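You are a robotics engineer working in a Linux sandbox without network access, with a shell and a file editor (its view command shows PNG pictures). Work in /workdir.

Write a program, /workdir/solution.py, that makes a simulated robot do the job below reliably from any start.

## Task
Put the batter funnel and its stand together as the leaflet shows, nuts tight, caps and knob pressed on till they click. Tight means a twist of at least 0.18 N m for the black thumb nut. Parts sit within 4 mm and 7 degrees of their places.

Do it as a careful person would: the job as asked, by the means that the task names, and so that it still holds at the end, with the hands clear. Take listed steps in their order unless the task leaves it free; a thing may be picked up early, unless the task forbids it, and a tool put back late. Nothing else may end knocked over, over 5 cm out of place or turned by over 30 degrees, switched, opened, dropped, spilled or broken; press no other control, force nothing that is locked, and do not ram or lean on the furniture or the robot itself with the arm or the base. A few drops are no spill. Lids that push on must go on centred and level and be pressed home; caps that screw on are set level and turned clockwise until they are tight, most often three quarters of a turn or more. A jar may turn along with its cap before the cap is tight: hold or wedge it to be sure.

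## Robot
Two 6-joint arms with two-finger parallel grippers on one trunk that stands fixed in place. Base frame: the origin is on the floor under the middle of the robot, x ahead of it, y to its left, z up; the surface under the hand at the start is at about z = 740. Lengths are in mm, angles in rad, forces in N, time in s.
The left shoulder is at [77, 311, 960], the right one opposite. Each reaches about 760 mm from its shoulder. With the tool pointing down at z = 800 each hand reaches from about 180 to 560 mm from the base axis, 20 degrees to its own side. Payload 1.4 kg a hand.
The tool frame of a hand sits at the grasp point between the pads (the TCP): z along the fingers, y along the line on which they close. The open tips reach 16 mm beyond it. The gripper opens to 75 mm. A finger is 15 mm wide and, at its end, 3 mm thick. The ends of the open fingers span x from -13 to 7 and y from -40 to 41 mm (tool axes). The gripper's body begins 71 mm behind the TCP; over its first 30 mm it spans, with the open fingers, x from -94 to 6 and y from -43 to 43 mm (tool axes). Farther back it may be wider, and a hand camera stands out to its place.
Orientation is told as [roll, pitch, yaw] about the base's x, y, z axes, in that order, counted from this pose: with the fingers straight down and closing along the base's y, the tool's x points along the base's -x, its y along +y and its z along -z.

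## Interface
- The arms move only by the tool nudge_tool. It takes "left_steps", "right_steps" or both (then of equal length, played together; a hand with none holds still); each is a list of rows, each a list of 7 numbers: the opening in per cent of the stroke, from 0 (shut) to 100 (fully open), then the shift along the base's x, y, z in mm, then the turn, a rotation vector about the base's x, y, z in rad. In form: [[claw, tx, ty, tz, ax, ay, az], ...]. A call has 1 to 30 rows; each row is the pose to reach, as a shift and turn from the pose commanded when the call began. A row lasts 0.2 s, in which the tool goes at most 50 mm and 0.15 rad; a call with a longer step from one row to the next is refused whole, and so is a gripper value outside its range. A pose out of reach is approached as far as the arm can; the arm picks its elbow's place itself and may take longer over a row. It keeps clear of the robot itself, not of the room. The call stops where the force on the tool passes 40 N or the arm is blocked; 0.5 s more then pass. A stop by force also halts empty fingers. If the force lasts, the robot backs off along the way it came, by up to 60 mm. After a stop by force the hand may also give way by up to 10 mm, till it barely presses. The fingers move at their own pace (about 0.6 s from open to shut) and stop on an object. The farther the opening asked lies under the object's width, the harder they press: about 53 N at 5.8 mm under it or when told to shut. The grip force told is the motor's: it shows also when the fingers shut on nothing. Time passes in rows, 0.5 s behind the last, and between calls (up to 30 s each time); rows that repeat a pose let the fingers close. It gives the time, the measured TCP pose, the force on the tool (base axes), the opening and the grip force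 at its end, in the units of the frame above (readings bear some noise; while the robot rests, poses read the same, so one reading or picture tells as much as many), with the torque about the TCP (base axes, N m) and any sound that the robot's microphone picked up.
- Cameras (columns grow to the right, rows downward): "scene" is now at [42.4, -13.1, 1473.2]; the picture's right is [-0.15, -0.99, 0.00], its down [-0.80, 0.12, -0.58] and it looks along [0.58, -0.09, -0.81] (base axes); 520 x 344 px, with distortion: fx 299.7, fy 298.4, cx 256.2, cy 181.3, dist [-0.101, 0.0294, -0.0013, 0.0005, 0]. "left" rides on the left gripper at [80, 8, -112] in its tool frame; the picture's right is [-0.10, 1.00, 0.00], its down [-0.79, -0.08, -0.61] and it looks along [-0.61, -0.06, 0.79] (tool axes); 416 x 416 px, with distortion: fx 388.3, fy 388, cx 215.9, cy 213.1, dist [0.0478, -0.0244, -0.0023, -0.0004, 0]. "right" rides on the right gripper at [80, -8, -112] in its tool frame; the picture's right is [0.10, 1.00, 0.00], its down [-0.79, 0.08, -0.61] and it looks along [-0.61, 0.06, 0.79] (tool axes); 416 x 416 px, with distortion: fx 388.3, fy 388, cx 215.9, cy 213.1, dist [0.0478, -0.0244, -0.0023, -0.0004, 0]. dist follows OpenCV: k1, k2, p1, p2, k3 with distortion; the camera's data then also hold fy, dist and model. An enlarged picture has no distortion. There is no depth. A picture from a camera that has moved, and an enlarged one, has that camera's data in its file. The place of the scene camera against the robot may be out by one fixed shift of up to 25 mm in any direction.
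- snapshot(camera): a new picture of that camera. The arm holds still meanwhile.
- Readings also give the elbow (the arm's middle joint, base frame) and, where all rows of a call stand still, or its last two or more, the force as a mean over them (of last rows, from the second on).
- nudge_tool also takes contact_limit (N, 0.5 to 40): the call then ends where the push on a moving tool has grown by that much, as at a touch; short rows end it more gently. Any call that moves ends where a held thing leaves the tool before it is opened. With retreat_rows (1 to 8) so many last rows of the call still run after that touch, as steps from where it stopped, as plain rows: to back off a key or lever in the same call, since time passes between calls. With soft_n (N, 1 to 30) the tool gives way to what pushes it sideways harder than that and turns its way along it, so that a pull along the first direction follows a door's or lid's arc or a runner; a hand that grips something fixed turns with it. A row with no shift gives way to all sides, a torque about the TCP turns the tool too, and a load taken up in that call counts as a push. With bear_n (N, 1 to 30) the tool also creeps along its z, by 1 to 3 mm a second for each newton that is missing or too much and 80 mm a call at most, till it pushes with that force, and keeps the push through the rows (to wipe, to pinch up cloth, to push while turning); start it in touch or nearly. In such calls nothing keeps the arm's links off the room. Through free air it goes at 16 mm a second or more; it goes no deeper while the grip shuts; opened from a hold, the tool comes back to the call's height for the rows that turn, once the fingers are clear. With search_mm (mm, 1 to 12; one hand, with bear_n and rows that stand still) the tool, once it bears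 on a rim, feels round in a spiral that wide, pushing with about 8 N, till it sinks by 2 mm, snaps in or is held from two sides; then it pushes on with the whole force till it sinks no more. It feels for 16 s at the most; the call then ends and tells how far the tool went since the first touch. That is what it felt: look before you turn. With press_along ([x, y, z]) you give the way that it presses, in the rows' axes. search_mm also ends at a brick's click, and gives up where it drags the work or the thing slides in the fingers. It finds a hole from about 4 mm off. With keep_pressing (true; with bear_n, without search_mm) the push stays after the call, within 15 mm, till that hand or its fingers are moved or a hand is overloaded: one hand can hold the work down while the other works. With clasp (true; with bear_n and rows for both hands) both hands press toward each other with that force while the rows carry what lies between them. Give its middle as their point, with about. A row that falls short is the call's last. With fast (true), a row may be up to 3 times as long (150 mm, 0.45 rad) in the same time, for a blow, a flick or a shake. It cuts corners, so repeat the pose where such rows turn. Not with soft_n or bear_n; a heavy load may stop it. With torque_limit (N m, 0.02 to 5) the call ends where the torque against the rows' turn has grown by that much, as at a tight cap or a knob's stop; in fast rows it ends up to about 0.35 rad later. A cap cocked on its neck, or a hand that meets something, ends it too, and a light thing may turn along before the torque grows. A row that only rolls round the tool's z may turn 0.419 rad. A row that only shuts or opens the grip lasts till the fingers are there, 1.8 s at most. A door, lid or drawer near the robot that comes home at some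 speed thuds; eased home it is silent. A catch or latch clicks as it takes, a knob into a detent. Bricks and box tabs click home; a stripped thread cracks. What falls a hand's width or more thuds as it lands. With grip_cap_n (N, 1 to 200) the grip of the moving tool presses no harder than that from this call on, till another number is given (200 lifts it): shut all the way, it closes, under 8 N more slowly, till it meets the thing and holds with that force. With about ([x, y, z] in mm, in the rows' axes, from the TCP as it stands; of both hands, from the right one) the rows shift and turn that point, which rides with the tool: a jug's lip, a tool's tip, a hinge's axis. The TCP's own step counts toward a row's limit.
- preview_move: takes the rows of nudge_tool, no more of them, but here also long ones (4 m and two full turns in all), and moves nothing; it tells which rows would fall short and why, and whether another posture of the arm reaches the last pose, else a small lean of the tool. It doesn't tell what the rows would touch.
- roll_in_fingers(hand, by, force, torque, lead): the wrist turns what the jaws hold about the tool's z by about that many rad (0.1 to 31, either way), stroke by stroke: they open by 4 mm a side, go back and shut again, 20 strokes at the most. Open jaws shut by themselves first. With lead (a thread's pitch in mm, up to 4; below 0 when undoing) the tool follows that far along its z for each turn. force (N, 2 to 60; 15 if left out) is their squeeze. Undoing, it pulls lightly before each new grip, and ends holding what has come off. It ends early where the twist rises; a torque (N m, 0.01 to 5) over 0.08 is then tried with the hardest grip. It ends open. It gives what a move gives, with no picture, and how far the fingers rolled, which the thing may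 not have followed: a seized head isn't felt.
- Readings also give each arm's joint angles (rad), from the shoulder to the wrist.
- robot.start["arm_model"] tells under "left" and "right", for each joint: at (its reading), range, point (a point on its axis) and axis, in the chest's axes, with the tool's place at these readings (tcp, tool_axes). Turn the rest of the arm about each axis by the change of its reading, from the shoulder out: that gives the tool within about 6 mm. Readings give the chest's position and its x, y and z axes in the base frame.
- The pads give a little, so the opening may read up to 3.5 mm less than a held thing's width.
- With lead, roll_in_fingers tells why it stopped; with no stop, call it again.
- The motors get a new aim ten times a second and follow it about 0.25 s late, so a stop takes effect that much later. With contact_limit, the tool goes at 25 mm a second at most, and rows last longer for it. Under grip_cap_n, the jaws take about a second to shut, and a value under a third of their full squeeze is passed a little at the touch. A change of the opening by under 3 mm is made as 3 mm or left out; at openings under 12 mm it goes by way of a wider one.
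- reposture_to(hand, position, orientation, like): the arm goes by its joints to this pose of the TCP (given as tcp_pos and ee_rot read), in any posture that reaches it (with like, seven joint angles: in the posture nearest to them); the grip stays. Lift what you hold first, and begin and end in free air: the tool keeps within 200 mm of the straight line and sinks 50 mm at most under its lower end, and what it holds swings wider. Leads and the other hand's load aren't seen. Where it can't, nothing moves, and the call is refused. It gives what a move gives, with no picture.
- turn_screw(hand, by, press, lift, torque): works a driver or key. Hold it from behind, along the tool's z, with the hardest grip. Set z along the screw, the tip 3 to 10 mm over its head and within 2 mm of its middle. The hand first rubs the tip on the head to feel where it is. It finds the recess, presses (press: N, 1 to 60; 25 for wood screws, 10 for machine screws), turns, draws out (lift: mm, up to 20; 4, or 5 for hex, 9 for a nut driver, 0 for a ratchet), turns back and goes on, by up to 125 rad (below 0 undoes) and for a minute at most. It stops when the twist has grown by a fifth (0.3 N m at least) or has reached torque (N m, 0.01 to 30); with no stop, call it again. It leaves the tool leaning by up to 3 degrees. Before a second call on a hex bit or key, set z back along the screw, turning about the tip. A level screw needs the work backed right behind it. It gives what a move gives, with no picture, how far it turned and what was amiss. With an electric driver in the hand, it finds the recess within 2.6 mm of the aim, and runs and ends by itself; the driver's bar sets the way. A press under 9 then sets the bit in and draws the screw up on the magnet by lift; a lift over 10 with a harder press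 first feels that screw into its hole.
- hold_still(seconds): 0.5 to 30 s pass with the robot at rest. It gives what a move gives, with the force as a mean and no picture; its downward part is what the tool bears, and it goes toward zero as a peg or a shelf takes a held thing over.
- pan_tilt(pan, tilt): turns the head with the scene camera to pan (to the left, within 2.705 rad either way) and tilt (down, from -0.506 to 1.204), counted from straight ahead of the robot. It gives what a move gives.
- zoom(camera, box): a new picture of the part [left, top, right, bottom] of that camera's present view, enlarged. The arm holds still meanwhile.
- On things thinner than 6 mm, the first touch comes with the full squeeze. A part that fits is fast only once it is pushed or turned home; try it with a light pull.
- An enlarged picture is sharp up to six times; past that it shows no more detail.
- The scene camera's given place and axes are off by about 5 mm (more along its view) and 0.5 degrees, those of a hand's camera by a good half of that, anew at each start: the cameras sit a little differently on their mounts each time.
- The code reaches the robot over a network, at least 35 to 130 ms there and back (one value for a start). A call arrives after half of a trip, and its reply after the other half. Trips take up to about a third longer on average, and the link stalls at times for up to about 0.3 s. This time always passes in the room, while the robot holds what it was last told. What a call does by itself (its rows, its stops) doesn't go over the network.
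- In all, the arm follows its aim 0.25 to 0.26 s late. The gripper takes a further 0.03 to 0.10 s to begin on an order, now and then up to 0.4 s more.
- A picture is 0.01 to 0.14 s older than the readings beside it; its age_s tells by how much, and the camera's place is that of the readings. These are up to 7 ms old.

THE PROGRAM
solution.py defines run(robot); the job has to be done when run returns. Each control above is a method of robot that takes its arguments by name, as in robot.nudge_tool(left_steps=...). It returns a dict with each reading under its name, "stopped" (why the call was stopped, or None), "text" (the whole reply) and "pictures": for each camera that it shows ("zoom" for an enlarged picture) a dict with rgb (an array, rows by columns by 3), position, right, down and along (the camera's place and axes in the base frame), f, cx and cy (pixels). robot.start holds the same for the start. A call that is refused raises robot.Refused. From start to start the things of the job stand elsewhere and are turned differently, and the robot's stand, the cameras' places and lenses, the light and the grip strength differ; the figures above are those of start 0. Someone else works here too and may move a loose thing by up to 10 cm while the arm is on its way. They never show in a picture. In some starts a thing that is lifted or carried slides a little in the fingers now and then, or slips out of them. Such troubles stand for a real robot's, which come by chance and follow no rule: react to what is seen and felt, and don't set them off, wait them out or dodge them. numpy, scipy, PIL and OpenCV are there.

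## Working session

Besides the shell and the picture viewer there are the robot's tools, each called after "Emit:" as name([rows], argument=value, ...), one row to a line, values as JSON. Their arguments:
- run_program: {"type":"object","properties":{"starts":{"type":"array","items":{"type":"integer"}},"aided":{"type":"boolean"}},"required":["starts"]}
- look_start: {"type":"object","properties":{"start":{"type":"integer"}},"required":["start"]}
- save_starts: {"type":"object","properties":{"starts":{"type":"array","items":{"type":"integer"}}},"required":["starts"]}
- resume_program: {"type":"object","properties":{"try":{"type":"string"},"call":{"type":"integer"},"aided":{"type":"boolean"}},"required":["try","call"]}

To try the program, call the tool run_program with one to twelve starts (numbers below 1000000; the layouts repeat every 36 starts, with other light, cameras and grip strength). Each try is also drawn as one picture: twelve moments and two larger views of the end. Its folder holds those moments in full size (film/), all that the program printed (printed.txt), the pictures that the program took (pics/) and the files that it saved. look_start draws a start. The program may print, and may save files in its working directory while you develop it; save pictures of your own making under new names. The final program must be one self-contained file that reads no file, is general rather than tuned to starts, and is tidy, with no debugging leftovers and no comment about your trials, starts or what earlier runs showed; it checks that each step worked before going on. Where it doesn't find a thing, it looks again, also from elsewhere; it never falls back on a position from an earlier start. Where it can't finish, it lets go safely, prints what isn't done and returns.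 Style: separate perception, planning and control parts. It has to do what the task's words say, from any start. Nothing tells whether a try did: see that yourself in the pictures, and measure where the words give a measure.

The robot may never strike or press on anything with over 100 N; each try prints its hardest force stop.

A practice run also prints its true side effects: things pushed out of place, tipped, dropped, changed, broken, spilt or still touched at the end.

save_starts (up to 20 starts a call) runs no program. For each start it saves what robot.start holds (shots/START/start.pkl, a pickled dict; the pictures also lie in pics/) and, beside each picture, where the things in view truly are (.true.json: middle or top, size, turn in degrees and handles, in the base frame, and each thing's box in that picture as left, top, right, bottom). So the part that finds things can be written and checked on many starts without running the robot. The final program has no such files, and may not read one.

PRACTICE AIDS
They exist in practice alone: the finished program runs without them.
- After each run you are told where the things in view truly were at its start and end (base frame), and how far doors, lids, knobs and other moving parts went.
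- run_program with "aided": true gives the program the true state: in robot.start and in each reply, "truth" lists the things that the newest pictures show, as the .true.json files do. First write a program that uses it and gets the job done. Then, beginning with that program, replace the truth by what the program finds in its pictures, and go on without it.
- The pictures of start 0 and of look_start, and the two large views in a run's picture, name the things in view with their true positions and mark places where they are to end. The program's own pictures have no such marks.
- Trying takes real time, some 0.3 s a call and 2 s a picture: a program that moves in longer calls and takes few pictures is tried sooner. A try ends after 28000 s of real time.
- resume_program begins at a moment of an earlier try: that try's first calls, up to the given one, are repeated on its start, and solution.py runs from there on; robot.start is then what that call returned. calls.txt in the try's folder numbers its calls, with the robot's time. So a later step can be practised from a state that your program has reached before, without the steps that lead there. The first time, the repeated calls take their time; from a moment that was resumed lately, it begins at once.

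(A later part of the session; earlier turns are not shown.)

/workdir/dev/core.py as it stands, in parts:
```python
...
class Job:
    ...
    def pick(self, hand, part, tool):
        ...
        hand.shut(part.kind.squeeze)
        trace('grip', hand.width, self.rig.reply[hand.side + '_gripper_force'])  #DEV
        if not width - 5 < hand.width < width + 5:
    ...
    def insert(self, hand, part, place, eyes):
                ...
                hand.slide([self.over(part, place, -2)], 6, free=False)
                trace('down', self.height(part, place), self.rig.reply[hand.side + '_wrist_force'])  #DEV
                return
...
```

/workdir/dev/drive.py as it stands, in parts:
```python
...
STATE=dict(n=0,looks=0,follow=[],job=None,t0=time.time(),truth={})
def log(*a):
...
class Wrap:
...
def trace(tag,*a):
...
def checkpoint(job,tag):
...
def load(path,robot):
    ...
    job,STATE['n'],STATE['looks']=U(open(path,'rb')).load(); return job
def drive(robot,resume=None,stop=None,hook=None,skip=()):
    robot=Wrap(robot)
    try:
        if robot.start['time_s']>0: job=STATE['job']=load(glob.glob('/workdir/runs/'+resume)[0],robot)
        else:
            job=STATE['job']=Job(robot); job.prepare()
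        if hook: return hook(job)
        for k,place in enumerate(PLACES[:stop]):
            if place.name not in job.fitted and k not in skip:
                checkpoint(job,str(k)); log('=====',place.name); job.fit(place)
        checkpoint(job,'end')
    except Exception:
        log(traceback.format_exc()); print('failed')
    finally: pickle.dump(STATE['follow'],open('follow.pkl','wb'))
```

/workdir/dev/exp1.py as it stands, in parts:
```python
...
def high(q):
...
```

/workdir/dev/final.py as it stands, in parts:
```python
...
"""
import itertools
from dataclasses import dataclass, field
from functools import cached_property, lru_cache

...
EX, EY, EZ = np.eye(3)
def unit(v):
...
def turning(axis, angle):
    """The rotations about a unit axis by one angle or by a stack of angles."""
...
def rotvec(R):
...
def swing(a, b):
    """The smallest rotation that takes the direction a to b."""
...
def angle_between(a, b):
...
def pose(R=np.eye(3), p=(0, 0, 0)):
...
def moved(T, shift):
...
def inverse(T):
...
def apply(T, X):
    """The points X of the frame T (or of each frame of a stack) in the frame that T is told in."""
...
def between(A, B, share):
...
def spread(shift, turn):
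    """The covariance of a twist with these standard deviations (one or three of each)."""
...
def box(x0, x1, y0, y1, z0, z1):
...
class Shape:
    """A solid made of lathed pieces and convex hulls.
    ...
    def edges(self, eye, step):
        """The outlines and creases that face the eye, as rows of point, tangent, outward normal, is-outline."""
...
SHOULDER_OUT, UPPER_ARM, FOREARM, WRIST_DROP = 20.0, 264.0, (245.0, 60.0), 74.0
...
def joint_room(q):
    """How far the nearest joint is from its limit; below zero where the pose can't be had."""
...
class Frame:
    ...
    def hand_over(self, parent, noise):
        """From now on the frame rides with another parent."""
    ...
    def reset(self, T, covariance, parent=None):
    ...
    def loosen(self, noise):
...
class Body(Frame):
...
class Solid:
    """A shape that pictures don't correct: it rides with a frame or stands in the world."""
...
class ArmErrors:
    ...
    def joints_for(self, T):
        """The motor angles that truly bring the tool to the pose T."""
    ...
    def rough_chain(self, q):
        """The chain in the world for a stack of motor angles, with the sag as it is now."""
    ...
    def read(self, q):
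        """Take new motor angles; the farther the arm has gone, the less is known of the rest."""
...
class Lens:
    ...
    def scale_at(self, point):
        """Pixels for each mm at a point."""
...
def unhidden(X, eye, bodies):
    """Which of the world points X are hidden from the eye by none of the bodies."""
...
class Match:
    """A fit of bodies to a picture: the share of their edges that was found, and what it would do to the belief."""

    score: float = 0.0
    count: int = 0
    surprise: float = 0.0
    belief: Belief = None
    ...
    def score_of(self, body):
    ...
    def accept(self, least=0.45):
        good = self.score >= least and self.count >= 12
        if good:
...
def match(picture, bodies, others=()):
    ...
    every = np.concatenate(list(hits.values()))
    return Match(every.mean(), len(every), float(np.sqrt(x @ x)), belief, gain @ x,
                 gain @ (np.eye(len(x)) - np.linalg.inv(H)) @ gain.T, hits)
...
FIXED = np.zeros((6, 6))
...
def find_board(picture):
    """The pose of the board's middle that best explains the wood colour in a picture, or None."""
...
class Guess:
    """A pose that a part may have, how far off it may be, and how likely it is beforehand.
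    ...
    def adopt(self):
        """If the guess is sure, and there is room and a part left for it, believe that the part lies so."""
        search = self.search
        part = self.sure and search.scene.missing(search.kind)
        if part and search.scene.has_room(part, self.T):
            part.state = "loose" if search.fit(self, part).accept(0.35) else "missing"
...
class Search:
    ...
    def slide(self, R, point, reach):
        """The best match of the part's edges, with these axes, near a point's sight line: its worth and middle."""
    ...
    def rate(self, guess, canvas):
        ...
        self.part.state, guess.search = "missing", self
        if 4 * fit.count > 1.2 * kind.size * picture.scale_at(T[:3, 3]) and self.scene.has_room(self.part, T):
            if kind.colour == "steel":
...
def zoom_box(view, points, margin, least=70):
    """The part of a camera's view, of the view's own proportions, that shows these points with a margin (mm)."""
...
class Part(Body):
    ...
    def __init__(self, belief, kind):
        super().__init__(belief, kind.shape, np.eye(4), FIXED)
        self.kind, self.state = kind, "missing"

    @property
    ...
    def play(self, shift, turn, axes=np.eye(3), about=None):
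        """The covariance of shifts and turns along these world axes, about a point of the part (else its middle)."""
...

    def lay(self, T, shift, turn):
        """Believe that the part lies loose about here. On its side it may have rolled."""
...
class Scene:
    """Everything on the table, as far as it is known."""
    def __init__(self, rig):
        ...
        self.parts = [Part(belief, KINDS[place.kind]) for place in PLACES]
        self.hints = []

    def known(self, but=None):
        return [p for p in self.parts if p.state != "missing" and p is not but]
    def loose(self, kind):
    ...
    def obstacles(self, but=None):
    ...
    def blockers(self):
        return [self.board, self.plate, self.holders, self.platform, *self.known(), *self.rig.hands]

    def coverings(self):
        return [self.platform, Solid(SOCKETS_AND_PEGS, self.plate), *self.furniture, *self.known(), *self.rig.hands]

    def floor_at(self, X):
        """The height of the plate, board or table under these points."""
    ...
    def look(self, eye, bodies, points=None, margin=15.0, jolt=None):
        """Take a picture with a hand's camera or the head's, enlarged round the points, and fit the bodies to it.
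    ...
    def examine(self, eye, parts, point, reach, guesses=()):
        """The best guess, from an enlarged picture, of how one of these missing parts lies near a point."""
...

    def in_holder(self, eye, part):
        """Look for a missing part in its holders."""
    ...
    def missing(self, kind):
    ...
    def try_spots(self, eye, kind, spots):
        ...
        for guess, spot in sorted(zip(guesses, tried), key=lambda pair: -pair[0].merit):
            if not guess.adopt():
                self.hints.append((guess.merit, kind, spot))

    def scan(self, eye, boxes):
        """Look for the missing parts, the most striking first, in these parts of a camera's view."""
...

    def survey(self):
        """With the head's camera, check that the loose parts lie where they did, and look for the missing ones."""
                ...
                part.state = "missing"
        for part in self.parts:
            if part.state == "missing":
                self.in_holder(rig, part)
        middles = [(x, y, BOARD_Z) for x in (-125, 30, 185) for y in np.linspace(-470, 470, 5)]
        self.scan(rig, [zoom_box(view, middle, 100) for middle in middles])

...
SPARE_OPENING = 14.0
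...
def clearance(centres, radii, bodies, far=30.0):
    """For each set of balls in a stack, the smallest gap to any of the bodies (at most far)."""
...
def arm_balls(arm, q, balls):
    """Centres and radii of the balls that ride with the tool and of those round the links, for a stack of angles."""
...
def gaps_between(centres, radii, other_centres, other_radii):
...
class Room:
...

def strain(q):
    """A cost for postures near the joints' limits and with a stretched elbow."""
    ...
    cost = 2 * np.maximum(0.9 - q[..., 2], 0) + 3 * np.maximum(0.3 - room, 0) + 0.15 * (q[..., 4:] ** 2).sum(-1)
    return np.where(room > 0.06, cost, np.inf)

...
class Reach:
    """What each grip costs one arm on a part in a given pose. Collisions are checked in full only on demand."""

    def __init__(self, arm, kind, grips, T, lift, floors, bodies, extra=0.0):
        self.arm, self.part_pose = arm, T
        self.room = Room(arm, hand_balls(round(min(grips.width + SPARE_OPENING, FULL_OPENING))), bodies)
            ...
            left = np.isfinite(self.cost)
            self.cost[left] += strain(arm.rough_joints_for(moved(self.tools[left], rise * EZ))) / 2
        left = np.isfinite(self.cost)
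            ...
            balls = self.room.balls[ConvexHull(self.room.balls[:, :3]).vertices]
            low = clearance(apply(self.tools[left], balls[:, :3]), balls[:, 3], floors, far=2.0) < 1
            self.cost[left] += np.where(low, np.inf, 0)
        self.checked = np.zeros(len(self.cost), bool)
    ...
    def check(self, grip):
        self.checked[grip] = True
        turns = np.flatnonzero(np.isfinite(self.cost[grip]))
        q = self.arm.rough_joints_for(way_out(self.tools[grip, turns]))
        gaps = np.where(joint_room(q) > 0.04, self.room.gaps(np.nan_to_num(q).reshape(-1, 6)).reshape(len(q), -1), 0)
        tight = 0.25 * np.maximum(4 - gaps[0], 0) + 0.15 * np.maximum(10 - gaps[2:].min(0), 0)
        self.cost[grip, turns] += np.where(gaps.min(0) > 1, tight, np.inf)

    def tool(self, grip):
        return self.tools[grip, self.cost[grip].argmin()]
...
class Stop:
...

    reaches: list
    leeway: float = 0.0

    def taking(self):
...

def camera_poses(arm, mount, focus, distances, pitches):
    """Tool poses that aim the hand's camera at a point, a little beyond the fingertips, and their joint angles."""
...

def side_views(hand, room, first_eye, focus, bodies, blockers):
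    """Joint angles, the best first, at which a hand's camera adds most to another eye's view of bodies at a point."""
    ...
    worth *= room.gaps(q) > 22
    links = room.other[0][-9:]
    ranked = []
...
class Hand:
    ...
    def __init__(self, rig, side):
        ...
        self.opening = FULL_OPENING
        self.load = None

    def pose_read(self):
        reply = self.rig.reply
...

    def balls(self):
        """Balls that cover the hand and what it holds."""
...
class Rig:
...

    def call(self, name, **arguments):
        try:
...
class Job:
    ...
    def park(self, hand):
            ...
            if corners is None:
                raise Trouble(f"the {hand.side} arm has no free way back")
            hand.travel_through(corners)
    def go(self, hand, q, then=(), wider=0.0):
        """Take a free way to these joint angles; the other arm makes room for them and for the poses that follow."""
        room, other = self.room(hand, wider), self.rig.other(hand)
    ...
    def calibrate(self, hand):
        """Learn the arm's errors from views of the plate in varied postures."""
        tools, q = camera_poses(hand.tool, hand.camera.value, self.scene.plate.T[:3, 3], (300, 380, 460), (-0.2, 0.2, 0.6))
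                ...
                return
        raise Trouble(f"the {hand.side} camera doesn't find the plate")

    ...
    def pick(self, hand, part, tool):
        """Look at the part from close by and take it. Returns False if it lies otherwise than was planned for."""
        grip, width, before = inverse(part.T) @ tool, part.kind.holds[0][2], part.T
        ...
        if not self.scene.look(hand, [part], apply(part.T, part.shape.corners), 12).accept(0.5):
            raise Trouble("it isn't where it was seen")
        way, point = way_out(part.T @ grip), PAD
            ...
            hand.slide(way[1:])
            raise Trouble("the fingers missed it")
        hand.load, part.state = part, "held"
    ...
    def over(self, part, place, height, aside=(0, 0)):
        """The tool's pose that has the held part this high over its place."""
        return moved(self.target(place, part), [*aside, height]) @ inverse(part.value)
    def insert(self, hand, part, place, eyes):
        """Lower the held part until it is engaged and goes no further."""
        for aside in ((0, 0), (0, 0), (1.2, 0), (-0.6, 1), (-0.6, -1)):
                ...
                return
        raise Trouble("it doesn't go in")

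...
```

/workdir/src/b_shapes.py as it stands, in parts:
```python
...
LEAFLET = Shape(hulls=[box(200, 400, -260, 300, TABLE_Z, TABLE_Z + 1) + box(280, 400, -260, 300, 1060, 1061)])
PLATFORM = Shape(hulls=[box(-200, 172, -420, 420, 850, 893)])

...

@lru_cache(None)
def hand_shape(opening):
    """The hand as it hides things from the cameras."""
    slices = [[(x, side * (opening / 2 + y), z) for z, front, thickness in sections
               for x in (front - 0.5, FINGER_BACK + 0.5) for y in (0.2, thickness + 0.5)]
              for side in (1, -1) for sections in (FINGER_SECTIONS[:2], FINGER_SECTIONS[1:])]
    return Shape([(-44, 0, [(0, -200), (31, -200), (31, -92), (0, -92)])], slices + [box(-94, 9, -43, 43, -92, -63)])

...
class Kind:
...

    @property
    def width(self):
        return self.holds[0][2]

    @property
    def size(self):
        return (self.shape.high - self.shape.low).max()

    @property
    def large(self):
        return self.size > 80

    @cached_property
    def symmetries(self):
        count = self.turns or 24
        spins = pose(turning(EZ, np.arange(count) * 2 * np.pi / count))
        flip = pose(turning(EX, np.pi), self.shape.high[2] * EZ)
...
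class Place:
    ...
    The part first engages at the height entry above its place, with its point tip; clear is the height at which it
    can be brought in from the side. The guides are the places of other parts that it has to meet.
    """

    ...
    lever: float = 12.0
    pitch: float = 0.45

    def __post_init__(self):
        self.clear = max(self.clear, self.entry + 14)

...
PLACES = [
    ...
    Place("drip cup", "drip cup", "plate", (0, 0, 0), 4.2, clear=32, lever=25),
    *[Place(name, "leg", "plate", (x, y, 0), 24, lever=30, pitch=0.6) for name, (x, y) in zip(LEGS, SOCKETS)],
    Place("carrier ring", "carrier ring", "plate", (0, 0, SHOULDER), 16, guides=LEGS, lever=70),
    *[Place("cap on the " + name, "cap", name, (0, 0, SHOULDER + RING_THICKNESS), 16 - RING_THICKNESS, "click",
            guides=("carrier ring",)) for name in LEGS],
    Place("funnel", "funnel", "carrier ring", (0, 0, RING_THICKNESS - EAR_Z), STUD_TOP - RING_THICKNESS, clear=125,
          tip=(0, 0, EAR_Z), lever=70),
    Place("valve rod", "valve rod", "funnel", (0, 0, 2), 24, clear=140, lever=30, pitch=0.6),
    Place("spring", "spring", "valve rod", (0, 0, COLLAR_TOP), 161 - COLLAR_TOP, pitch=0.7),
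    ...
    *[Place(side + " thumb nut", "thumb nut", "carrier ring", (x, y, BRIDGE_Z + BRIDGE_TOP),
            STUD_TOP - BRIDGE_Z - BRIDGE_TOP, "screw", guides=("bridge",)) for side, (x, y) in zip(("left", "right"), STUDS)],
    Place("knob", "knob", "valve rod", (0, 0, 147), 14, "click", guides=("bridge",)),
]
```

```bash
cd /workdir; cat > src/j_job.py <<'E'
# ======================================================================================
# Control: getting the bearings and finding the parts
# ======================================================================================

PARKED = {"left": np.array([0.75, 0.0, 1.62, 1.23, 0, 0]), "right": np.array([-0.75, 0.0, 1.62, 1.23, 0, 0])}


class Scout:
    """Moves the arms about by free ways, and takes the cameras to where there is something to learn."""

    def __init__(self, robot):
        self.rig = Rig(robot)
        self.scene = Scene(self.rig)

    def room(self, hand, wider=0.0, others_way=()):
        """What the hand has to keep clear of, the other arm among it, now and at the poses of its way."""
        other = self.rig.other(hand)
        q = np.array([other.tool.q, *(other.tool.joints_for(T) for T in others_way)])
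        centres, radii = arm_balls(other.tool, q[joint_room(q) > -0.5], other.balls())
        return Room(hand.tool, hand.balls() + [0, 0, 0, wider], [*self.scene.obstacles(), self.scene.clutter()],
                    (np.vstack(centres), np.tile(radii, len(centres))))

    def try_to_go(self, hand, q, wider=0.0):
        corners = self.room(hand, wider).route(q)
        if corners is not None:
            hand.travel_through(corners)
        return corners is not None

    def park(self, *hands):
        for hand in (*hands, *hands):
            if np.abs(hand.tool.q - PARKED[hand.side]).max() > 0.1:
                self.try_to_go(hand, PARKED[hand.side])

    def go(self, hand, q, then=(), wider=0.0):
        """Take a free way to these joint angles; the other arm makes room for them and for the poses that follow."""
        if not joint_room(q) > 0:
            raise Trouble(f"the {hand.side} arm doesn't reach there")
        room, ahead = self.room(hand, wider), np.nan_to_num([q, *(hand.tool.joints_for(T) for T in then)])
        if gaps_between(*arm_balls(hand.tool, ahead, room.balls), *room.other).min() < 35 or not self.try_to_go(hand, q, wider):
            self.park(self.rig.other(hand))
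            if not self.try_to_go(hand, q, wider):
                raise Trouble(f"the {hand.side} arm has no free way")

    def prepare(self):
        """Find the board, the parts and the errors of cameras and arms."""
        rig, scene = self.rig, self.scene
        for hand in rig.hands:
            tips = Body(rig.belief, OPEN_FINGERTIPS, np.eye(4), FIXED, hand.tool)
            hand.travel_through([PARKED[hand.side]])
            scene.look(hand, [tips]).accept(0.35)
        if not any(self.find_plate(pan, tilt) for pan, tilt in ((0.0, 1.1), (0.2, 1.0), (-0.2, 1.0), (0.0, 1.2))):
            raise Trouble("the board with the foot plate isn't in sight")
        scene.survey()
        for hand in rig.hands:
            self.calibrate(hand)
        self.explore(KINDS.values())

    def find_plate(self, pan, tilt):
        rig, scene = self.rig, self.scene
        board = find_board(rig.turn_head(pan, tilt))
        if board is None:
            return False
        rig.base.reset(inverse(board), spread([15, 15, 3], [0.002, 0.002, 0.03]))
        return all(scene.look(rig, [scene.plate, scene.board], points).accept()
                   for points in (None, apply(scene.plate.T, PLATE.corners)))

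    def calibrate(self, hand):
        """Learn the arm's errors from views of the plate in varied postures."""
        tools, q = camera_poses(hand.tool, hand.camera.value, self.scene.plate.T[:3, 3], (300, 380, 460), (-0.2, 0.2, 0.6))
        self.park(self.rig.other(hand))
        q = q[(self.room(hand, 25).gaps(q) > 20) & (np.abs(q[:, 5]) < 1.6) & (tools[:, 2, 3] > 880)]
        seen = []
        for _ in range(9):
            if len(q) and len(seen) < 5:
                goal = q[cdist(q, seen).min(1).argmax() if seen else np.abs(q[:, 4:]).sum(1).argmin()]
                if self.try_to_go(hand, goal, 25.0 if len(seen) < 2 else 5.0) and self.scene.look(hand, [self.scene.plate]).accept(0.5):
                    seen.append(goal)
                q = q[np.abs(q - goal).max(1) > 0.2]
        if len(seen) < 3:
            raise Trouble(f"the {hand.side} camera doesn't find the plate")

    def peer(self, focus):
        """Bring a hand's camera to where it sees the floor round a point. Returns that hand, or None."""
        views = [(worth, hand, q) for hand in self.rig.hands
                 for worth, q in steep_views(hand, self.room(hand), focus, self.scene.obstacles())]
        for _, hand, q in sorted(views, key=lambda view: -view[0])[:3]:
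            self.park(self.rig.other(hand))
            hand.opening = FULL_OPENING
            if self.try_to_go(hand, q):
                return hand
        return None

    def explore(self, kinds):
        """While parts of these kinds are missing, look for them with the hands' cameras."""
        scene = self.scene
        hints = [spot for _, kind, spot in sorted(scene.hints, key=lambda hint: -hint[0]) if kind in kinds and scene.missing(kind)]
        sweep = [np.array([x, y, BOARD_Z]) for x in (-190, 190, 0) for y in (-90, 90, 270, 450, -270, -450)]
        seen = []
        for focus in hints[:3] + sweep:
            if any(map(scene.missing, kinds)) and all(np.linalg.norm(focus - other) > 50 for other in seen):
                seen.append(focus)
                hand = self.peer(focus)
                if hand is not None:
                    scene.scan(hand, [zoom_box(hand.view(), focus, 120)])

    def find(self, kind):
        """The loose parts of a kind. The large parts have to be known too, as they stand in the way."""
        scene = self.scene
        scene.recheck([part for part in scene.known() if part.state == "loose" and (part.kind is kind or part.kind.large)])
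        wanted = [k for k in KINDS.values() if k.large or k is kind]
        if any(map(scene.missing, wanted)):
            self.park(*self.rig.hands)
            scene.survey()
            self.explore([k for k in wanted if k.large or not scene.loose(k)])
        if not scene.loose(kind):
            raise Trouble("it is nowhere to be seen")
        return scene.loose(kind)


# ======================================================================================
# Control: taking parts up and setting them down
# ======================================================================================


class Porter(Scout):
    """Takes parts up, if need be by way of stopovers on the board, till a hand holds them as their place needs."""

    def reach(self, hand, part, grips, T, lift=30.0, extra=0.0, caution=1.0):
        return Reach(hand.tool, part.kind, grips, T, lift, self.scene.floors, self.scene.obstacles(part), extra, caution)

    def plan(self, parts, place):
        """The part to take, the hand and the tool's pose for it, and the stopover if it can't go straight home."""
        grips, hands = grips_for(parts[0].kind), self.rig.hands
        awkward = np.where((grips.pitch > -0.4) & (grips.pitch < 1.7), 1.5 * np.abs(grips.pitch - place.pitch), np.inf)

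        def stop(part, T, leeway=0.0, **options):
            return Stop([self.reach(hand, part, grips, T, **options) for hand in hands], T, leeway)

        goal = stop(parts[0], self.scene.target(place), lift=place.clear, extra=awkward)
        starts = [(part, stop(part, part.T, extra=2.0 * part.failed_grips(grips))) for part in parts]
        ways = [(*cheapest_way(start, [], goal, grips.row), part) for part, start in starts]
        if min(way[0] for way in ways) == np.inf:
            stopovers = [stop(parts[0], T, leeway) for T, leeway in resting_places(self.scene, parts[0])]
            ways = [(*cheapest_way(start, stopovers, goal, grips.row), part) for part, start in starts]
        cost, hand, tool, first, part = min(ways, key=lambda way: way[0])
        if hand is None:
            raise Trouble("no hand can bring it to its place")
        trace('plan', part.kind.name, hands[hand].side, round(cost, 1), np.degrees(np.arccos(-tool[2, 2])).round(), first is goal)  #DEV
        return part, hands[hand], tool, None if first is goal else first

    def fetch(self, place):
        """Get a part for this place into a hand. Returns that hand."""
        for _ in range(8):
            part, hand, tool, stopover = self.plan(self.find(KINDS[place.kind]), place)
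            if self.pick(hand, part, tool):
                if stopover is None:
                    return hand
                self.set_down(hand, [(stopover.T, stopover.leeway)])
        raise Trouble("it can't be taken as its place needs")

    def pick(self, hand, part, tool):
        """Look at the part from close by and take it. Returns False if it lies otherwise than was planned for."""
        kind, planned, grip = part.kind, part.T, inverse(part.T) @ tool
        hand.opening = min(kind.width + SPARE_OPENING, FULL_OPENING)
        self.go(hand, hand.tool.joints_for(way_out(tool)[-1]), [tool])
        if not self.scene.inspect(hand, part):
            raise Trouble("it isn't where it was seen")
        T = kind.aligned(part.T, planned)
        check = self.reach(hand, part, grips_like(kind, grip, 0), T, caution=0.3).is_free(0, 0)
        if not check or angle_between(T[:3, 2], planned[:3, 2]) > 0.25 or np.linalg.norm((T @ grip - tool)[:3, 3]) > 15:
            return False
        hand.slide(way_out(T @ grip)[3:0:-1])
        hand.steer(way_out(T @ grip)[1], PAD, 25, 1.2)
        if not self.scene.look(hand, [part], part.corners, 8, part.play([4, 4, 0.5], 0.02)).accept(0.3):
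            self.back_off(hand)
            raise Trouble("it has gone from between the fingers")
        tool = kind.aligned(part.T, T) @ grip
        hand.steer(moved(tool, 10 * EZ), PAD, 25, 1.2)
        hand.slide([moved(tool, 2 * EZ)], 5, free=False)
        hand.steer(tool, PAD, 25, 1.0, 2)
        hand.shut(kind.squeeze)
        trace('grip', hand.width, self.rig.reply[hand.side + '_gripper_force'])  #DEV
        hand.load, part.state = part, "held"
        part.hand_over(hand.tool, part.play(1.0, 0.03, about=apply(inverse(part.T) @ tool, PAD)))
        part.value = moved(part.value, -apply(inverse(hand.T) @ tool, PAD)[1] * EY)
        if not hand.grips(kind.width):
            part.tried.append(grip)
            self.let_go(hand)
            raise Trouble("the fingers missed it")
        hand.slide([moved(hand.T, 32 * EZ)])
        self.check_load(hand)
        return True

    def check_load(self, hand, slack=1.0):
        """Measure how the held part sits in the fingers; it may have slid or turned between the pads."""
        part = hand.load
        part.loosen(part.slip(hand, slack))
        if hand.grips(part.kind.width):
            return self.scene.look(hand, [part], part.corners, 12, part.slip(hand, 4.0)).accept(0.4)
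        raise Trouble("it has slipped out of the fingers")

    def set_down(self, hand, rests):
        """Put the held part down in the handiest of these rests, given as (pose, leeway)."""
        part = hand.load
        reaches = [self.reach(hand, part, grips_like(part.kind, inverse(part.value), leeway), T, caution=0.3) for T, leeway in rests]
        for reach in sorted(reaches, key=lambda reach: reach.least.min()):
            tool = reach.best()
            if tool is not None:
                self.go(hand, hand.tool.joints_for(moved(tool, 28 * EZ)), [tool])
                self.check_load(hand)
                self.lower_to_floor(hand, tool)
                self.let_go(hand)
                rest = part.kind.aligned(reach.part_pose, part.T)
                part.lay(part.kind.centred(rest[:3, :3], apply(reach.part_pose, part.shape.middle)), (3, 3, 1), 0.05)
                return
        raise Trouble("there is no room to set it down")

    def lower_to_floor(self, hand, tool):
        skin = apply(tool @ hand.load.value, hand.load.shape.skin)
        tool = moved(tool, (self.scene.floor_at(skin) - skin[:, 2]).max() * EZ)
        hand.slide([moved(tool, 7 * EZ)])
        hand.steer(moved(tool, 4 * EZ), PAD, 25, 1.2, 3)
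        hand.slide([moved(tool, -1.5 * EZ)], 2.5, free=False)

    def let_go(self, hand, leave=True):
        part = hand.load
        hand.relax()
        part.hand_over(None, FIXED)
        hand.load, part.state = None, "loose"
        hand.open(max(part.kind.width, hand.width) + SPARE_OPENING)
        if leave:
            self.back_off(hand)

    def back_off(self, hand):
        hand.slide([T for T in way_out(hand.T)[2:] if joint_room(hand.tool.joints_for(T)) > 0])


# ======================================================================================
# Control: fitting the parts
# ======================================================================================

ASIDE = ((0, 0), (0, 0), (1.2, 0), (-0.6, 1), (-0.6, -1), (0, 0), (-1.8, 0), (0.9, 1.6), (0.9, -1.6))


class Fitter(Porter):
    """Brings a held part to its place, and presses or screws it home."""

    def watch(self, hand, place, way):
        """The cameras that are to watch: the hand's own, and the other hand's from the side or else the head's."""
        helper, part = self.rig.other(hand), hand.load
        helper.opening = FULL_OPENING
        room, bodies = self.room(helper, others_way=way), [part, self.scene.fitted[place.carrier]]
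        for q in side_views(helper, room, hand.camera.T[:3, 3], apply(part.T, place.tip) - 6 * EZ, bodies, self.scene.blockers())[:3]:
            if self.try_to_go(helper, q):
                return [hand, helper]
        self.park(helper)
        return [hand, self.rig]

    def sight(self, eyes, part, place, jolt=None):
        """Measure the part against what it is to meet. Returns whether it was seen."""
        scene, seen = self.scene, False
        mates = [scene.fitted[name] for name in (place.carrier, *place.guides)]
        for eye in eyes:
            points, margin = part.corners, 14
            if place.lever < 50:
                mouth = apply(scene.target(place), place.tip) + (place.entry - 12) * EZ
                points, margin = [part.T[:3, 3], part.T[:3, 3] + min(part.shape.high[2], 60) * EZ, mouth], part.shape.high[0] + 14
            fit = scene.look(eye, [part, *mates], points, margin, jolt)
            seen |= (fit.score_of(part) > 0.4 or len(fit.hits.get(part, ())) < 12) and fit.accept(0.4) and fit.score_of(part) > 0.4
        return seen

    def sight_load(self, hand, eyes, place, slack):
        part = hand.load
        if not hand.grips(part.kind.width):
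            raise Trouble("it has slipped out of the fingers")
        part.loosen(part.slip(hand, slack))
        self.scene.sway(place, slack)
        return self.sight(eyes, part, place, part.slip(hand, 4.0))

    def bring(self, hand, place):
        """Hold the part over its place and measure it there. Returns the cameras that watch it."""
        part, scene = hand.load, self.scene
        if np.linalg.norm(scene.error(part, place)[:2]) < 12 and scene.error(part, place)[2] < place.clear:
            hand.slide([moved(hand.T, (place.clear - scene.error(part, place)[2]) * EZ)])
        grips = grips_like(part.kind, inverse(part.value), 0)
        tool = self.reach(hand, part, grips, scene.target(place), place.clear, caution=0.3).best()
        if tool is None:
            raise Trouble("this grip doesn't reach its place")
        self.go(hand, hand.tool.joints_for(moved(tool, place.clear * EZ)), [tool])
        if part.T[2, 2] < 0:
            part.reset(part.T @ part.kind.symmetries[-1], FIXED, hand.tool)
        eyes = self.watch(hand, place, way_out(tool)[::2])
        if not self.sight_load(hand, eyes, place, 1.0):
            raise Trouble("it can't be made out in the fingers")
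        return eyes

    def over(self, part, place, height, aside=(0, 0)):
        """The tool's pose that has the held part this high over its place."""
        return moved(self.scene.target(place, part), [*aside, height]) @ inverse(part.value)

    def insert(self, hand, place, eyes):
        """Lower the held part until it is engaged and goes no further."""
        part, depth = hand.load, min(place.entry - place.stop, 6.0)
        for aside in ASIDE:
            hand.slide([self.over(part, place, place.entry + 8)], free=False)
            hand.steer(self.over(part, place, place.entry + 6), apply(part.value, place.tip), place.lever, 1.2, 3)
            self.sight_load(hand, eyes, place, 0.3)
            hand.steer(self.over(part, place, place.entry + 2.5, aside), apply(part.value, place.tip), place.lever, 0.6)
            hand.slide([self.over(part, place, place.entry - depth - 2, aside)], 2.5, free=False)
            trace('entered', self.scene.error(part, place))  #DEV
            if self.scene.error(part, place)[2] < place.entry - depth / 2:
                for push in (2, 5, 8):
                    hand.slide([self.over(part, place, place.stop - push)], 6, free=False)
                    self.sight_load(hand, eyes, place, 0.4)
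                    trace('down', self.scene.error(part, place), self.rig.reply[hand.side + '_wrist_force'])  #DEV
                    if self.rig.sounds.count("snap") or self.scene.error(part, place)[2] < place.stop + 2:
                        return
        hand.slide([self.over(part, place, place.clear)], free=False)
        raise Trouble("it doesn't go in")

    def press_home(self, hand, point, forces):
        """Press down harder and harder till a click is heard. Returns whether it was."""
        for force in forces:
            if "snap" not in self.rig.sounds:
                hand.press(-force * EZ, point)
                trace('press', force, self.rig.sounds, self.rig.reply[hand.side + '_wrist_force'])  #DEV
        return "snap" in self.rig.sounds

    def press_with_fingertips(self, hand, part):
        """Press on the top of a part that the hand has just let go."""
        hand.shut(50)
        top = apply(part.T, part.shape.high * EZ)
        balls = hand_balls(0)
        tip = np.r_[balls[(balls[:, :3] @ hand.T[2, :3]).argmin(), 0], 0, 15.5]
        tool = pose(hand.T[:3, :3], top - hand.T[:3, :3] @ tip)
        hand.slide([moved(tool, 10 * EZ)])
        hand.steer(moved(tool, 3 * EZ), tip, 25, 1.0)
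        hand.slide([moved(tool, -2 * EZ)], 2.5, free=False)
        clicked = self.press_home(hand, tip, (15, 23, 30, 35))
        hand.relax()
        self.back_off(hand)
        return clicked

    def turning_grip(self, part):
        """The hand and the grip that can turn a nut farthest in one stroke."""
        grips, options = grips_for(part.kind), []
        for hand in self.rig.hands:
            reach = self.reach(hand, part, grips, pose(p=part.T[:3, 3]), 10.0)
            for grip in np.flatnonzero((grips.pitch > 0.4) & (grips.pitch < 1.1) & (grips.cost < 0.5)):
                options.append((len(reach.arc(grip)) - abs(grips.pitch[grip] - 0.8) - grips.cost[grip], hand, grip))
        worth, hand, grip = max(options, key=lambda option: option[0])
        if worth < 2:
            raise Trouble("no hand has room to turn it")
        return hand, grip

    def stroke(self, hand, arc, firmly):
        """Grip the nut and turn it along the arc. Returns whether it resisted."""
        hand.slide([moved(arc[0], 3 * EZ)])
        hand.steer(arc[0], PAD, 25, 1.2, 2)
        hand.shut(50 if firmly else 18)
        if not hand.grips(25):
            raise Trouble("the fingers missed it")
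        before, count = hand.torque[2], 10 if firmly else 2
        path = [moved(between(a, b, k / count), -2 * EZ) for a, b in zip(arc, arc[1:]) for k in range(1, count + 1)]
        try:
            hand.follow([hand.tool.joints_for(T) for T in path], False, torque_limit=0.38 if firmly else 0.12)
            resisted = hand.torque[2] - before > 0.26
        except Trouble as trouble:
            if "torque" not in str(trouble):
                raise
            resisted = True
        trace('stroke', firmly, len(arc), resisted, hand.torque[2] - before)  #DEV
        hand.relax()
        hand.open(25 + SPARE_OPENING)
        return resisted

    def screw(self, part, place):
        """Turn a nut that sits on its stud, stroke by stroke, till it has twice withstood a firm twist."""
        hand, grip = self.turning_grip(part)
        self.park(self.rig.other(hand))
        hand.opening, resisted = 25 + SPARE_OPENING, 0
        for count in range(70):
            arc = self.reach(hand, part, grips_for(part.kind), pose(p=part.T[:3, 3]), 10.0, caution=0.6).arc(grip)
            if len(arc) < 3:
                raise Trouble("the hand has no room to turn it")
            firmly = resisted > 0 or count > 20 and count % 5 == 0
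            arc = arc[(len(arc) - 4) // 2:][:4] if firmly and len(arc) > 4 else arc
            if count == 0:
                self.go(hand, hand.tool.joints_for(way_out(arc[0])[2]), arc)
            else:
                here = (arc[:, :3, :3] * hand.T[:3, :3]).sum((1, 2)).argmax()
                hand.slide([moved(T, 3 * EZ) for T in arc[here::-1]], 30)
            self.scene.sway(place, 0.5)
            part.loosen(part.play([0.2, 0.2, 0.5], 0.003))
            self.sight([hand], part, place)
            shift = part.T[:3, 3] - apply(arc[0], PAD)
            resisted = resisted + 1 if self.stroke(hand, moved(arc, shift * [1, 1, 0]), firmly) else 0
            part.value = moved(part.value, -min(len(arc) / 24, max(self.scene.error(part, place)[2], 0)) * EZ)
            trace('nut', count, self.scene.error(part, place))  #DEV
            if resisted == 3:
                self.back_off(hand)
                return hand
        raise Trouble("it doesn't get tight")

    def verify(self, eyes, part, place, height):
        """Check that a part that has been let go sits at its place, at most so high."""
        part.loosen(part.play(1.0, 0.02, about=place.tip))
        self.scene.sway(place, 0.5)
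        if not self.sight(eyes, part, place, part.play(5.0, 0.15)):
            raise Trouble("it isn't seen at its place")
        error = self.scene.error(part, place)
        trace('verify', place.name, error)  #DEV
        if np.hypot(*error[:2]) > 3.5 or error[2] > height + 3 or error[3] > 0.12:
            raise Trouble("it doesn't sit right")

    def fit(self, place):
        hand = next((hand for hand in self.rig.hands if hand.load), None) or self.fetch(place)
        part, self.rig.sounds = hand.load, ""
        eyes = self.bring(hand, place)
        self.insert(hand, place, eyes)
        clicked = place.finish == "click" and self.press_home(hand, apply(part.value, part.shape.middle), (12, 19, 26))
        self.let_go(hand)
        part.hand_over(self.scene.fitted[place.carrier], FIXED)
        if not clicked:
            self.verify(eyes, part, place, place.stop)
        if place.finish == "click" and not clicked and not self.press_with_fingertips(hand, part):
            raise Trouble("it doesn't click")
        if place.finish == "screw":
            self.verify([self.screw(part, place), self.rig], part, place, 0.5)
        self.scene.install(part, place)


# ======================================================================================
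# The job
# ======================================================================================


class Job(Fitter):
    def recover(self, keep_load):
        """After a trouble: find out what the hands still hold, and get them clear."""
        for hand in self.rig.hands:
            hand.relax()
            if hand.load is not None and not hand.grips(hand.load.kind.width):
                part = hand.load
                self.let_go(hand)
                part.state = "missing"
            elif hand.load is not None and not keep_load:
                self.set_down(hand, resting_places(self.scene, hand.load))

    def complete(self, place):
        for attempt in range(8):
            try:
                if attempt:
                    self.recover(keep_load=attempt % 2 == 1)
                return self.fit(place)
            except Trouble as trouble:
                print(f"{place.name}: {trouble}")
                trace('TROUBLE', place.name, trouble)  #DEV
        raise Trouble(f"the {place.name} can't be fitted")

    def finish(self):
        """Let go safely of what is still held, and take the hands away."""
        for hand in self.rig.hands:
            with suppress(Trouble):
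                self.recover(keep_load=False)
            with suppress(Trouble):
                self.park(hand)


def run(robot):
    job = Job(robot)
    try:
        job.prepare()
        for place in PLACES:
            job.complete(place)
    except Trouble as trouble:
        print(f"Stopped: {trouble}. Not done: " + ", ".join(p.name for p in PLACES if p.name not in job.scene.fitted))
    else:
        print("The funnel and its stand are put together.")
    job.finish()
E
python3 - <<'E'
import re
def sub(f,*pairs):
    s=open(f).read()
    for a,b in zip(pairs[::2],pairs[1::2]):
        assert a in s,(f,a)
        s=s.replace(a,b)
    open(f,'w').write(s)
sub('src/a_geometry.py',"import itertools\n","import itertools\nfrom contextlib import suppress\n")
sub('src/b_shapes.py',
'''can be brought in from the side. The guides are the places of other parts that it has to meet.
''','''can be brought in from the side, and stop the one at which it comes to rest before it is pressed or screwed home.
    The guides are the places of other parts that it has to meet. Sway is its play (shift, turn) once it is fitted.
''',
"    pitch: float = 0.45\n","    pitch: float = 0.45\n    stop: float = 0.0\n    sway: tuple = (0.2, 0.004)\n",
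"24, lever=30, pitch=0.6) for name, (x, y) in zip(LEGS, SOCKETS)],","24, lever=30, pitch=0.6, sway=(0.1, 0.012))\n      for name, (x, y) in zip(LEGS, SOCKETS)],",
"16, guides=LEGS, lever=70),","16, guides=LEGS, lever=70,\n          sway=((1.8, 1.8, 0.3), (0.004, 0.004, 0.025))),",
'''guides=("carrier ring",)) for name in LEGS],''','''guides=("carrier ring",), stop=3) for name in LEGS],''',
"24, clear=140, lever=30, pitch=0.6),","24, clear=140, lever=30, pitch=0.6, sway=(0.3, 0.012)),",
'''"screw", guides=("bridge",)) for side''','''"screw", guides=("bridge",), stop=6)\n      for side''',
'''14, "click", guides=("bridge",)),''','''14, "click", guides=("bridge",), stop=3),''',
"PLATFORM = ",'''LOW_CLUTTER, TALL_CLUTTER = (Shape(hulls=[box(TABLE_EDGE, 500, -720, 720, TABLE_Z - 40, BOARD_Z + height)]) for height in (22, 125))
PLATFORM = ''',
"@lru_cache(None)\ndef hand_shape",'''@lru_cache(None)
def limb_shape(length):
    return lathed([(0, -30), (42, -30), (42, length + 30), (0, length + 30)])


@lru_cache(None)
def hand_shape''')
sub('src/f_finding.py',"        part = self.sure and search.scene.missing(search.kind)\n",
"        part = self.sure and (search.part if search.part.state == \"missing\" else search.scene.missing(search.kind))\n")
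sub('src/g_scene.py',
'''self.kind, self.state = kind, "missing"
''','''self.kind, self.state, self.tried = kind, "missing", []
''',
'''    def lay(self, T, shift, turn):''','''    def slip(self, hand, slack):
        """The covariance of a slide and a turn between a hand's pads."""
        return slack ** 2 * self.play([1.5, 0.3, 1.5], [0.012, 0.05, 0.012], hand.T[:3, :3], apply(inverse(self.value), PAD))

    def failed_grips(self, grips):
        """For each grip, how many like it have missed this part."""
        return sum(np.abs(grips.T - T).max((1, 2)) < 0.3 for T in self.tried)

    def lay(self, T, shift, turn):''',
"        self.hints = []\n\n    def known","        self.fitted = {\"plate\": self.plate}\n        self.hints, self.refuted = [], []\n\n    def known",
"*self.known(), *self.rig.hands]\n\n    def coverings","*self.known(), *self.rig.arms()]\n\n    def coverings",
"*self.furniture, *self.known(), *self.rig.hands]\n",'''*self.furniture, *self.known(), *self.rig.arms()]

    def clutter(self):
        """The layer over the table in which unknown things may lie."""
        return Solid(TALL_CLUTTER if any(p.kind.large and p.state == "missing" for p in self.parts) else LOW_CLUTTER)

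    def target(self, place, part=None):
        """The pose of a place; with a part, the one of its kind that lies nearest to the part's pose."""
        carrier = self.fitted[place.carrier].T
        T = pose((carrier if KINDS[place.kind].turns else self.plate.T)[:3, :3], apply(carrier, place.at))
        if place.guides == LEGS:
            off = np.array([apply(inverse(T) @ self.fitted[name].T, 150 * EZ)[:2] for name in LEGS]) - SOCKETS
            turn = np.mean([x * dy - y * dx for (x, y), (dx, dy) in zip(SOCKETS, off - off.mean(0))]) / 76 ** 2
            T = T @ pose(turning(EZ, turn), [*off.mean(0), 0])
        return T if part is None else part.kind.aligned(T, part.T)

    def error(self, part, place):
        """How far the part's tip is from its place along x, y and z, and by what angle the part is turned from it."""
        T = self.target(place, part)
        return np.r_[apply(part.T, place.tip) - apply(T, place.tip), np.linalg.norm(rotvec(part.T[:3, :3] @ T[:3, :3].T))]

    def install(self, part, place):
        if place.finish != "rest":
            part.reset(self.target(place, part), spread(0.5, 0.01), self.fitted[place.carrier])
        part.state, self.fitted[place.name] = "fitted", part

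    def sway(self, place, amount):
        """Allow for the play of the fitted parts that a place depends on."""
        for other in PLACES:
            if other.name in (place.carrier, *place.guides) or other.name == "carrier ring" and other.name in self.fitted:
                part = self.fitted[other.name]
                part.loosen(amount ** 2 * part.play(*other.sway, about=other.tip))
        self.plate.loosen(amount ** 2 * spread([0.3, 0.3, 0], [0, 0, 0.002]))
''',
'''    def in_holder(self''','''    def inspect(self, eye, part):
        """Find out from close by how a loose part lies. Returns whether it is there at all."""
        kind, point = part.kind, part.middle
        believed = Guess(part.T, (3, 3, 2.5), (0.03, 0.03, 0.05) if kind.large else (0.06, 0.06, 0.1), 1.04)
        part.state = "missing"
        if not self.examine(eye, [part], point, 0 if kind.large else 13, [believed]).adopt():
            self.refuted.append((kind, point))
        return part.state == "loose"

    def in_holder(self''',
'''            if not guess.adopt():
''','''            refuted = eye is self.rig and any(k is kind and np.linalg.norm(spot - at) < 20 for k, at in self.refuted)
            if refuted or not guess.adopt():
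''')
s=open('src/g_scene.py').read()
a=s.index('    def survey(self)'); b=s.index("        for part in self.parts:\n            if part.state == \"missing\":\n                self.in_holder")
s=s[:a]+'''    def recheck(self, parts):
        """With the head's camera, check that the plate and these loose parts lie where they did."""
        self.look(self.rig, [self.plate, self.board], apply(self.plate.T, PLATE.corners), 40, spread([25, 25, 0], [0, 0, 0.1])).accept()
        for part in parts:
            part.hand_over(None, part.play([1.0, 1.0, 0.2], [0.004, 0.004, 0.02]))
            fit = self.look(self.rig, [part], part.corners)
            if 4 * fit.count > 1.5 * part.kind.size * fit.scale and not fit.accept(0.4):
                part.state = "missing"

    def survey(self):
        """With the head's camera, check the loose parts and look for the missing ones."""
        rig, view = self.rig, self.rig.view()
        self.hints = []
        self.recheck([p for p in self.parts if p.state == "loose"])
'''+s[b:]
s=s.replace("        self.scan(rig, [zoom_box(view, middle, 100) for middle in middles])","        if any(part.state == \"missing\" for part in self.parts):\n            self.scan(rig, [zoom_box(view, middle, 100) for middle in middles])")
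s=s.replace("if 4 * fit.count > 1.5 * part.kind.size * fit.scale and not","if fit.length > 1.5 * part.kind.size and not")
open('src/g_scene.py','w').write(s)
sub('src/e_matching.py','''    count: int = 0
''','''    length: float = 0.0
''','''the share of their edges that was found, and what it would do to the belief."""''','''the share of their edges that was found, the length of those that should show,
    and what the fit would do to the belief.
    """''',"good = self.score >= least and self.count >= 12","good = self.score >= least and sum(map(len, self.hits.values())) >= 12",
"Match(every.mean(), len(every), ","Match(every.mean(), 4 * len(every) / scale, ")
sub('src/f_finding.py',"if 4 * fit.count > 1.2 * kind.size * picture.scale_at(T[:3, 3]) and","if fit.length > 1.2 * kind.size and")
sub('src/h_planning.py',
'''def strain(q):''','''def strain(q, least_room):''',"np.where(room > 0.06, cost, np.inf)","np.where(room > least_room, cost, np.inf)",
'''Collisions are checked in full only on demand."""''','''Collisions are checked in full only on demand.

    Plans are made with full caution, so that the moves, checked with less, still find room.
    """''',
"bodies, extra=0.0):\n        self.arm, self.part_pose = arm, T","bodies, extra, caution):\n        self.arm, self.part_pose = arm, T\n        self.least_room, self.least_gap = 0.1 * caution, 3 * caution - 1.5",
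"rise * EZ))) / 2","rise * EZ)), self.least_room) / 2",
"floors, far=2.0) < 1\n","floors, far=2.0) < self.least_gap\n",
"np.where(joint_room(q) > 0.04, self.room.gaps(np.nan_to_num(q).reshape(-1, 6)).reshape(len(q), -1), 0)","np.where(joint_room(q) > self.least_room / 2, self.room.gaps(np.nan_to_num(q).reshape(-1, 6)).reshape(len(q), -1), -9)",
"gaps.min(0) > 1, tight","gaps.min(0) > self.least_gap, tight",
'''        turns = np.flatnonzero(np.isfinite(self.cost[grip]))
''','''        turns = np.flatnonzero(np.isfinite(self.cost[grip]))
        if len(turns) == 0:
            return
''',
'''    def tool(self, grip):''','''    def is_free(self, grip, turn):
        self.check(grip)
        return np.isfinite(self.cost[grip, turn])

    def tool(self, grip):''',
"    reaches: list\n","    reaches: list\n    T: np.ndarray\n",
'''def camera_poses(''','''def resting_places(scene, part):
    """Poses, each with its leeway, in which a part may be set down on the board: two roomy spots on either side."""
    kind = part.kind
    spots = np.array([(x, y, BOARD_Z + 30) for x in (-100, -50, 0, 50, 100) for y in np.arange(-380, 381, 40.0)])
    things = [body for body in scene.obstacles(part) if body not in scene.floors]
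    room = clearance(spots[:, None] - [0, 0, 22], np.zeros(1), things, far=150.0) - kind.size / 2
    room = np.minimum(room, (BOARD_HALF - np.abs(spots[:, :2])).min(1) - kind.size / 2 + 15)
    worth = np.minimum(room, 50) - 0.06 * np.linalg.norm(apply(inverse(scene.rig.base.T), spots)[:, :2] - [400, 0], axis=1)
    rests = []
    for side in (1, -1):
        left = (spots[:, 1] * side > 0) & (room > 8)
        for _ in range(2):
            if left.any():
                spot = spots[np.where(left, worth, -np.inf).argmax()]
                left &= np.linalg.norm(spots - spot, axis=1) > 110
                rests += [(kind.centred(R, [*spot[:2], BOARD_Z + kind.half_height(R)]), rest.leeway)
                          for rest in kind.rests if rest.leeway for R in kind.orientations(rest.tilt, 0.8)]
    return rests


def camera_poses(''',
'''def side_views(''','''def steep_views(hand, room, focus, bodies):
    """Joint angles, each with its worth, at which a hand's camera looks down on the floor round a point."""
    tools, q = camera_poses(hand.tool, hand.camera.value, focus, (280, 350, 430), (-0.6, -0.3, 0.0, 0.3))
    eyes = apply(tools, hand.camera.value[:3, 3])
    floor = focus + [(x, y, 3) for x in (-15, 15) for y in (-70, 0, 70)]
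    return [(unit(eye - focus)[2] * unhidden(floor, eye, bodies).mean() - np.linalg.norm(eye - focus) / 2000, angles)
            for eye, angles, gap in zip(eyes, q, room.gaps(q) if len(q) else []) if gap > 22]


def side_views(''')
s=open('src/h_planning.py').read()
a=s.index("    links = room.other[0][-9:]")
s=s[:a]+'''    blockers, ranked = [b for b in blockers if b is not hand and b not in hand.limbs], []
    for k in [k for k in np.argsort(-worth)[:45] if worth[k] > 0]:
        shares = []
        for body in bodies:
            rows = body.shape.edges(apply(inverse(body.T), eyes[k]), 3.0)
            X = apply(body.T, rows[:, :3] + 0.25 * rows[:, 6:9])
            X = X[np.linalg.norm(X - focus, axis=1) < 22 + bodies[0].shape.high[1]]
            shares.append(unhidden(X[::len(X) // 150 + 1], eyes[k], blockers).mean() if len(X) else 1)
        ranked.append((worth[k] * min(shares), k))
    return [q[k] for value, k in sorted(ranked, reverse=True) if value > 0]
'''
open('src/h_planning.py','w').write(s)
sub('src/i_control.py',"        self.load = None\n","        self.load = None\n        self.limbs = [Solid(limb_shape(length)) for length in (UPPER_ARM, round(np.hypot(*FOREARM)), WRIST_DROP)]\n",
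'''    def balls(self):''','''    @property
    def torque(self):
        return self.rig.reply[self.side + "_ft_torque"]

    def grips(self, width):
        """Whether the fingers have stopped on something about this wide."""
        return max(width - 5, 1.2) < self.width < width + 5

    def solids(self):
        """The hand and the arm's links as they hide things from the cameras."""
        joints = self.tool.rough_chain(self.tool.q)[1][1:5]
        for limb, start, end in zip(self.limbs, joints, joints[1:]):
            limb.at = pose(swing(EZ, end - start), start)
        return [self, *self.limbs]

    def balls(self):''',
'''    def call(self, name''','''    def arms(self):
        return [solid for hand in self.hands for solid in hand.solids()]

    def call(self, name''')
s=open('dev/drive.py').read()
a=s.index("def drive(")
s=s[:a]+'''def drive(robot,resume=None,stop=None,hook=None,skip=()):
    robot=Wrap(robot)
    try:
        if robot.start['time_s']>0: job=STATE['job']=load(glob.glob('/workdir/runs/'+resume)[0],robot)
        else:
            job=STATE['job']=Job(robot); job.prepare(); log('MISSING',[p.kind.name for p in job.scene.parts if p.state=='missing'])
        if hook: return hook(job)
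        for k,place in enumerate(PLACES[:stop]):
            if place.name not in job.scene.fitted and k not in skip:
                checkpoint(job,str(k)); log('=====',place.name); job.complete(place)
        checkpoint(job,'end'); job.finish(); print('done')
    except Exception:
        log(traceback.format_exc()); print('failed')
'''
open('dev/drive.py','w').write(s)
E
python3 build.py; cat > solution.py <<'E'
import sys
sys.path.insert(0,'/workdir/dev')
from drive import *
def run(robot): drive(robot,stop=3)
E
cd dev; python3 -c "import drive"; python3 -m pyflakes final.py 2>&1 | head
```

```text
2603 lines
python3.13: No module named pyflakes
```

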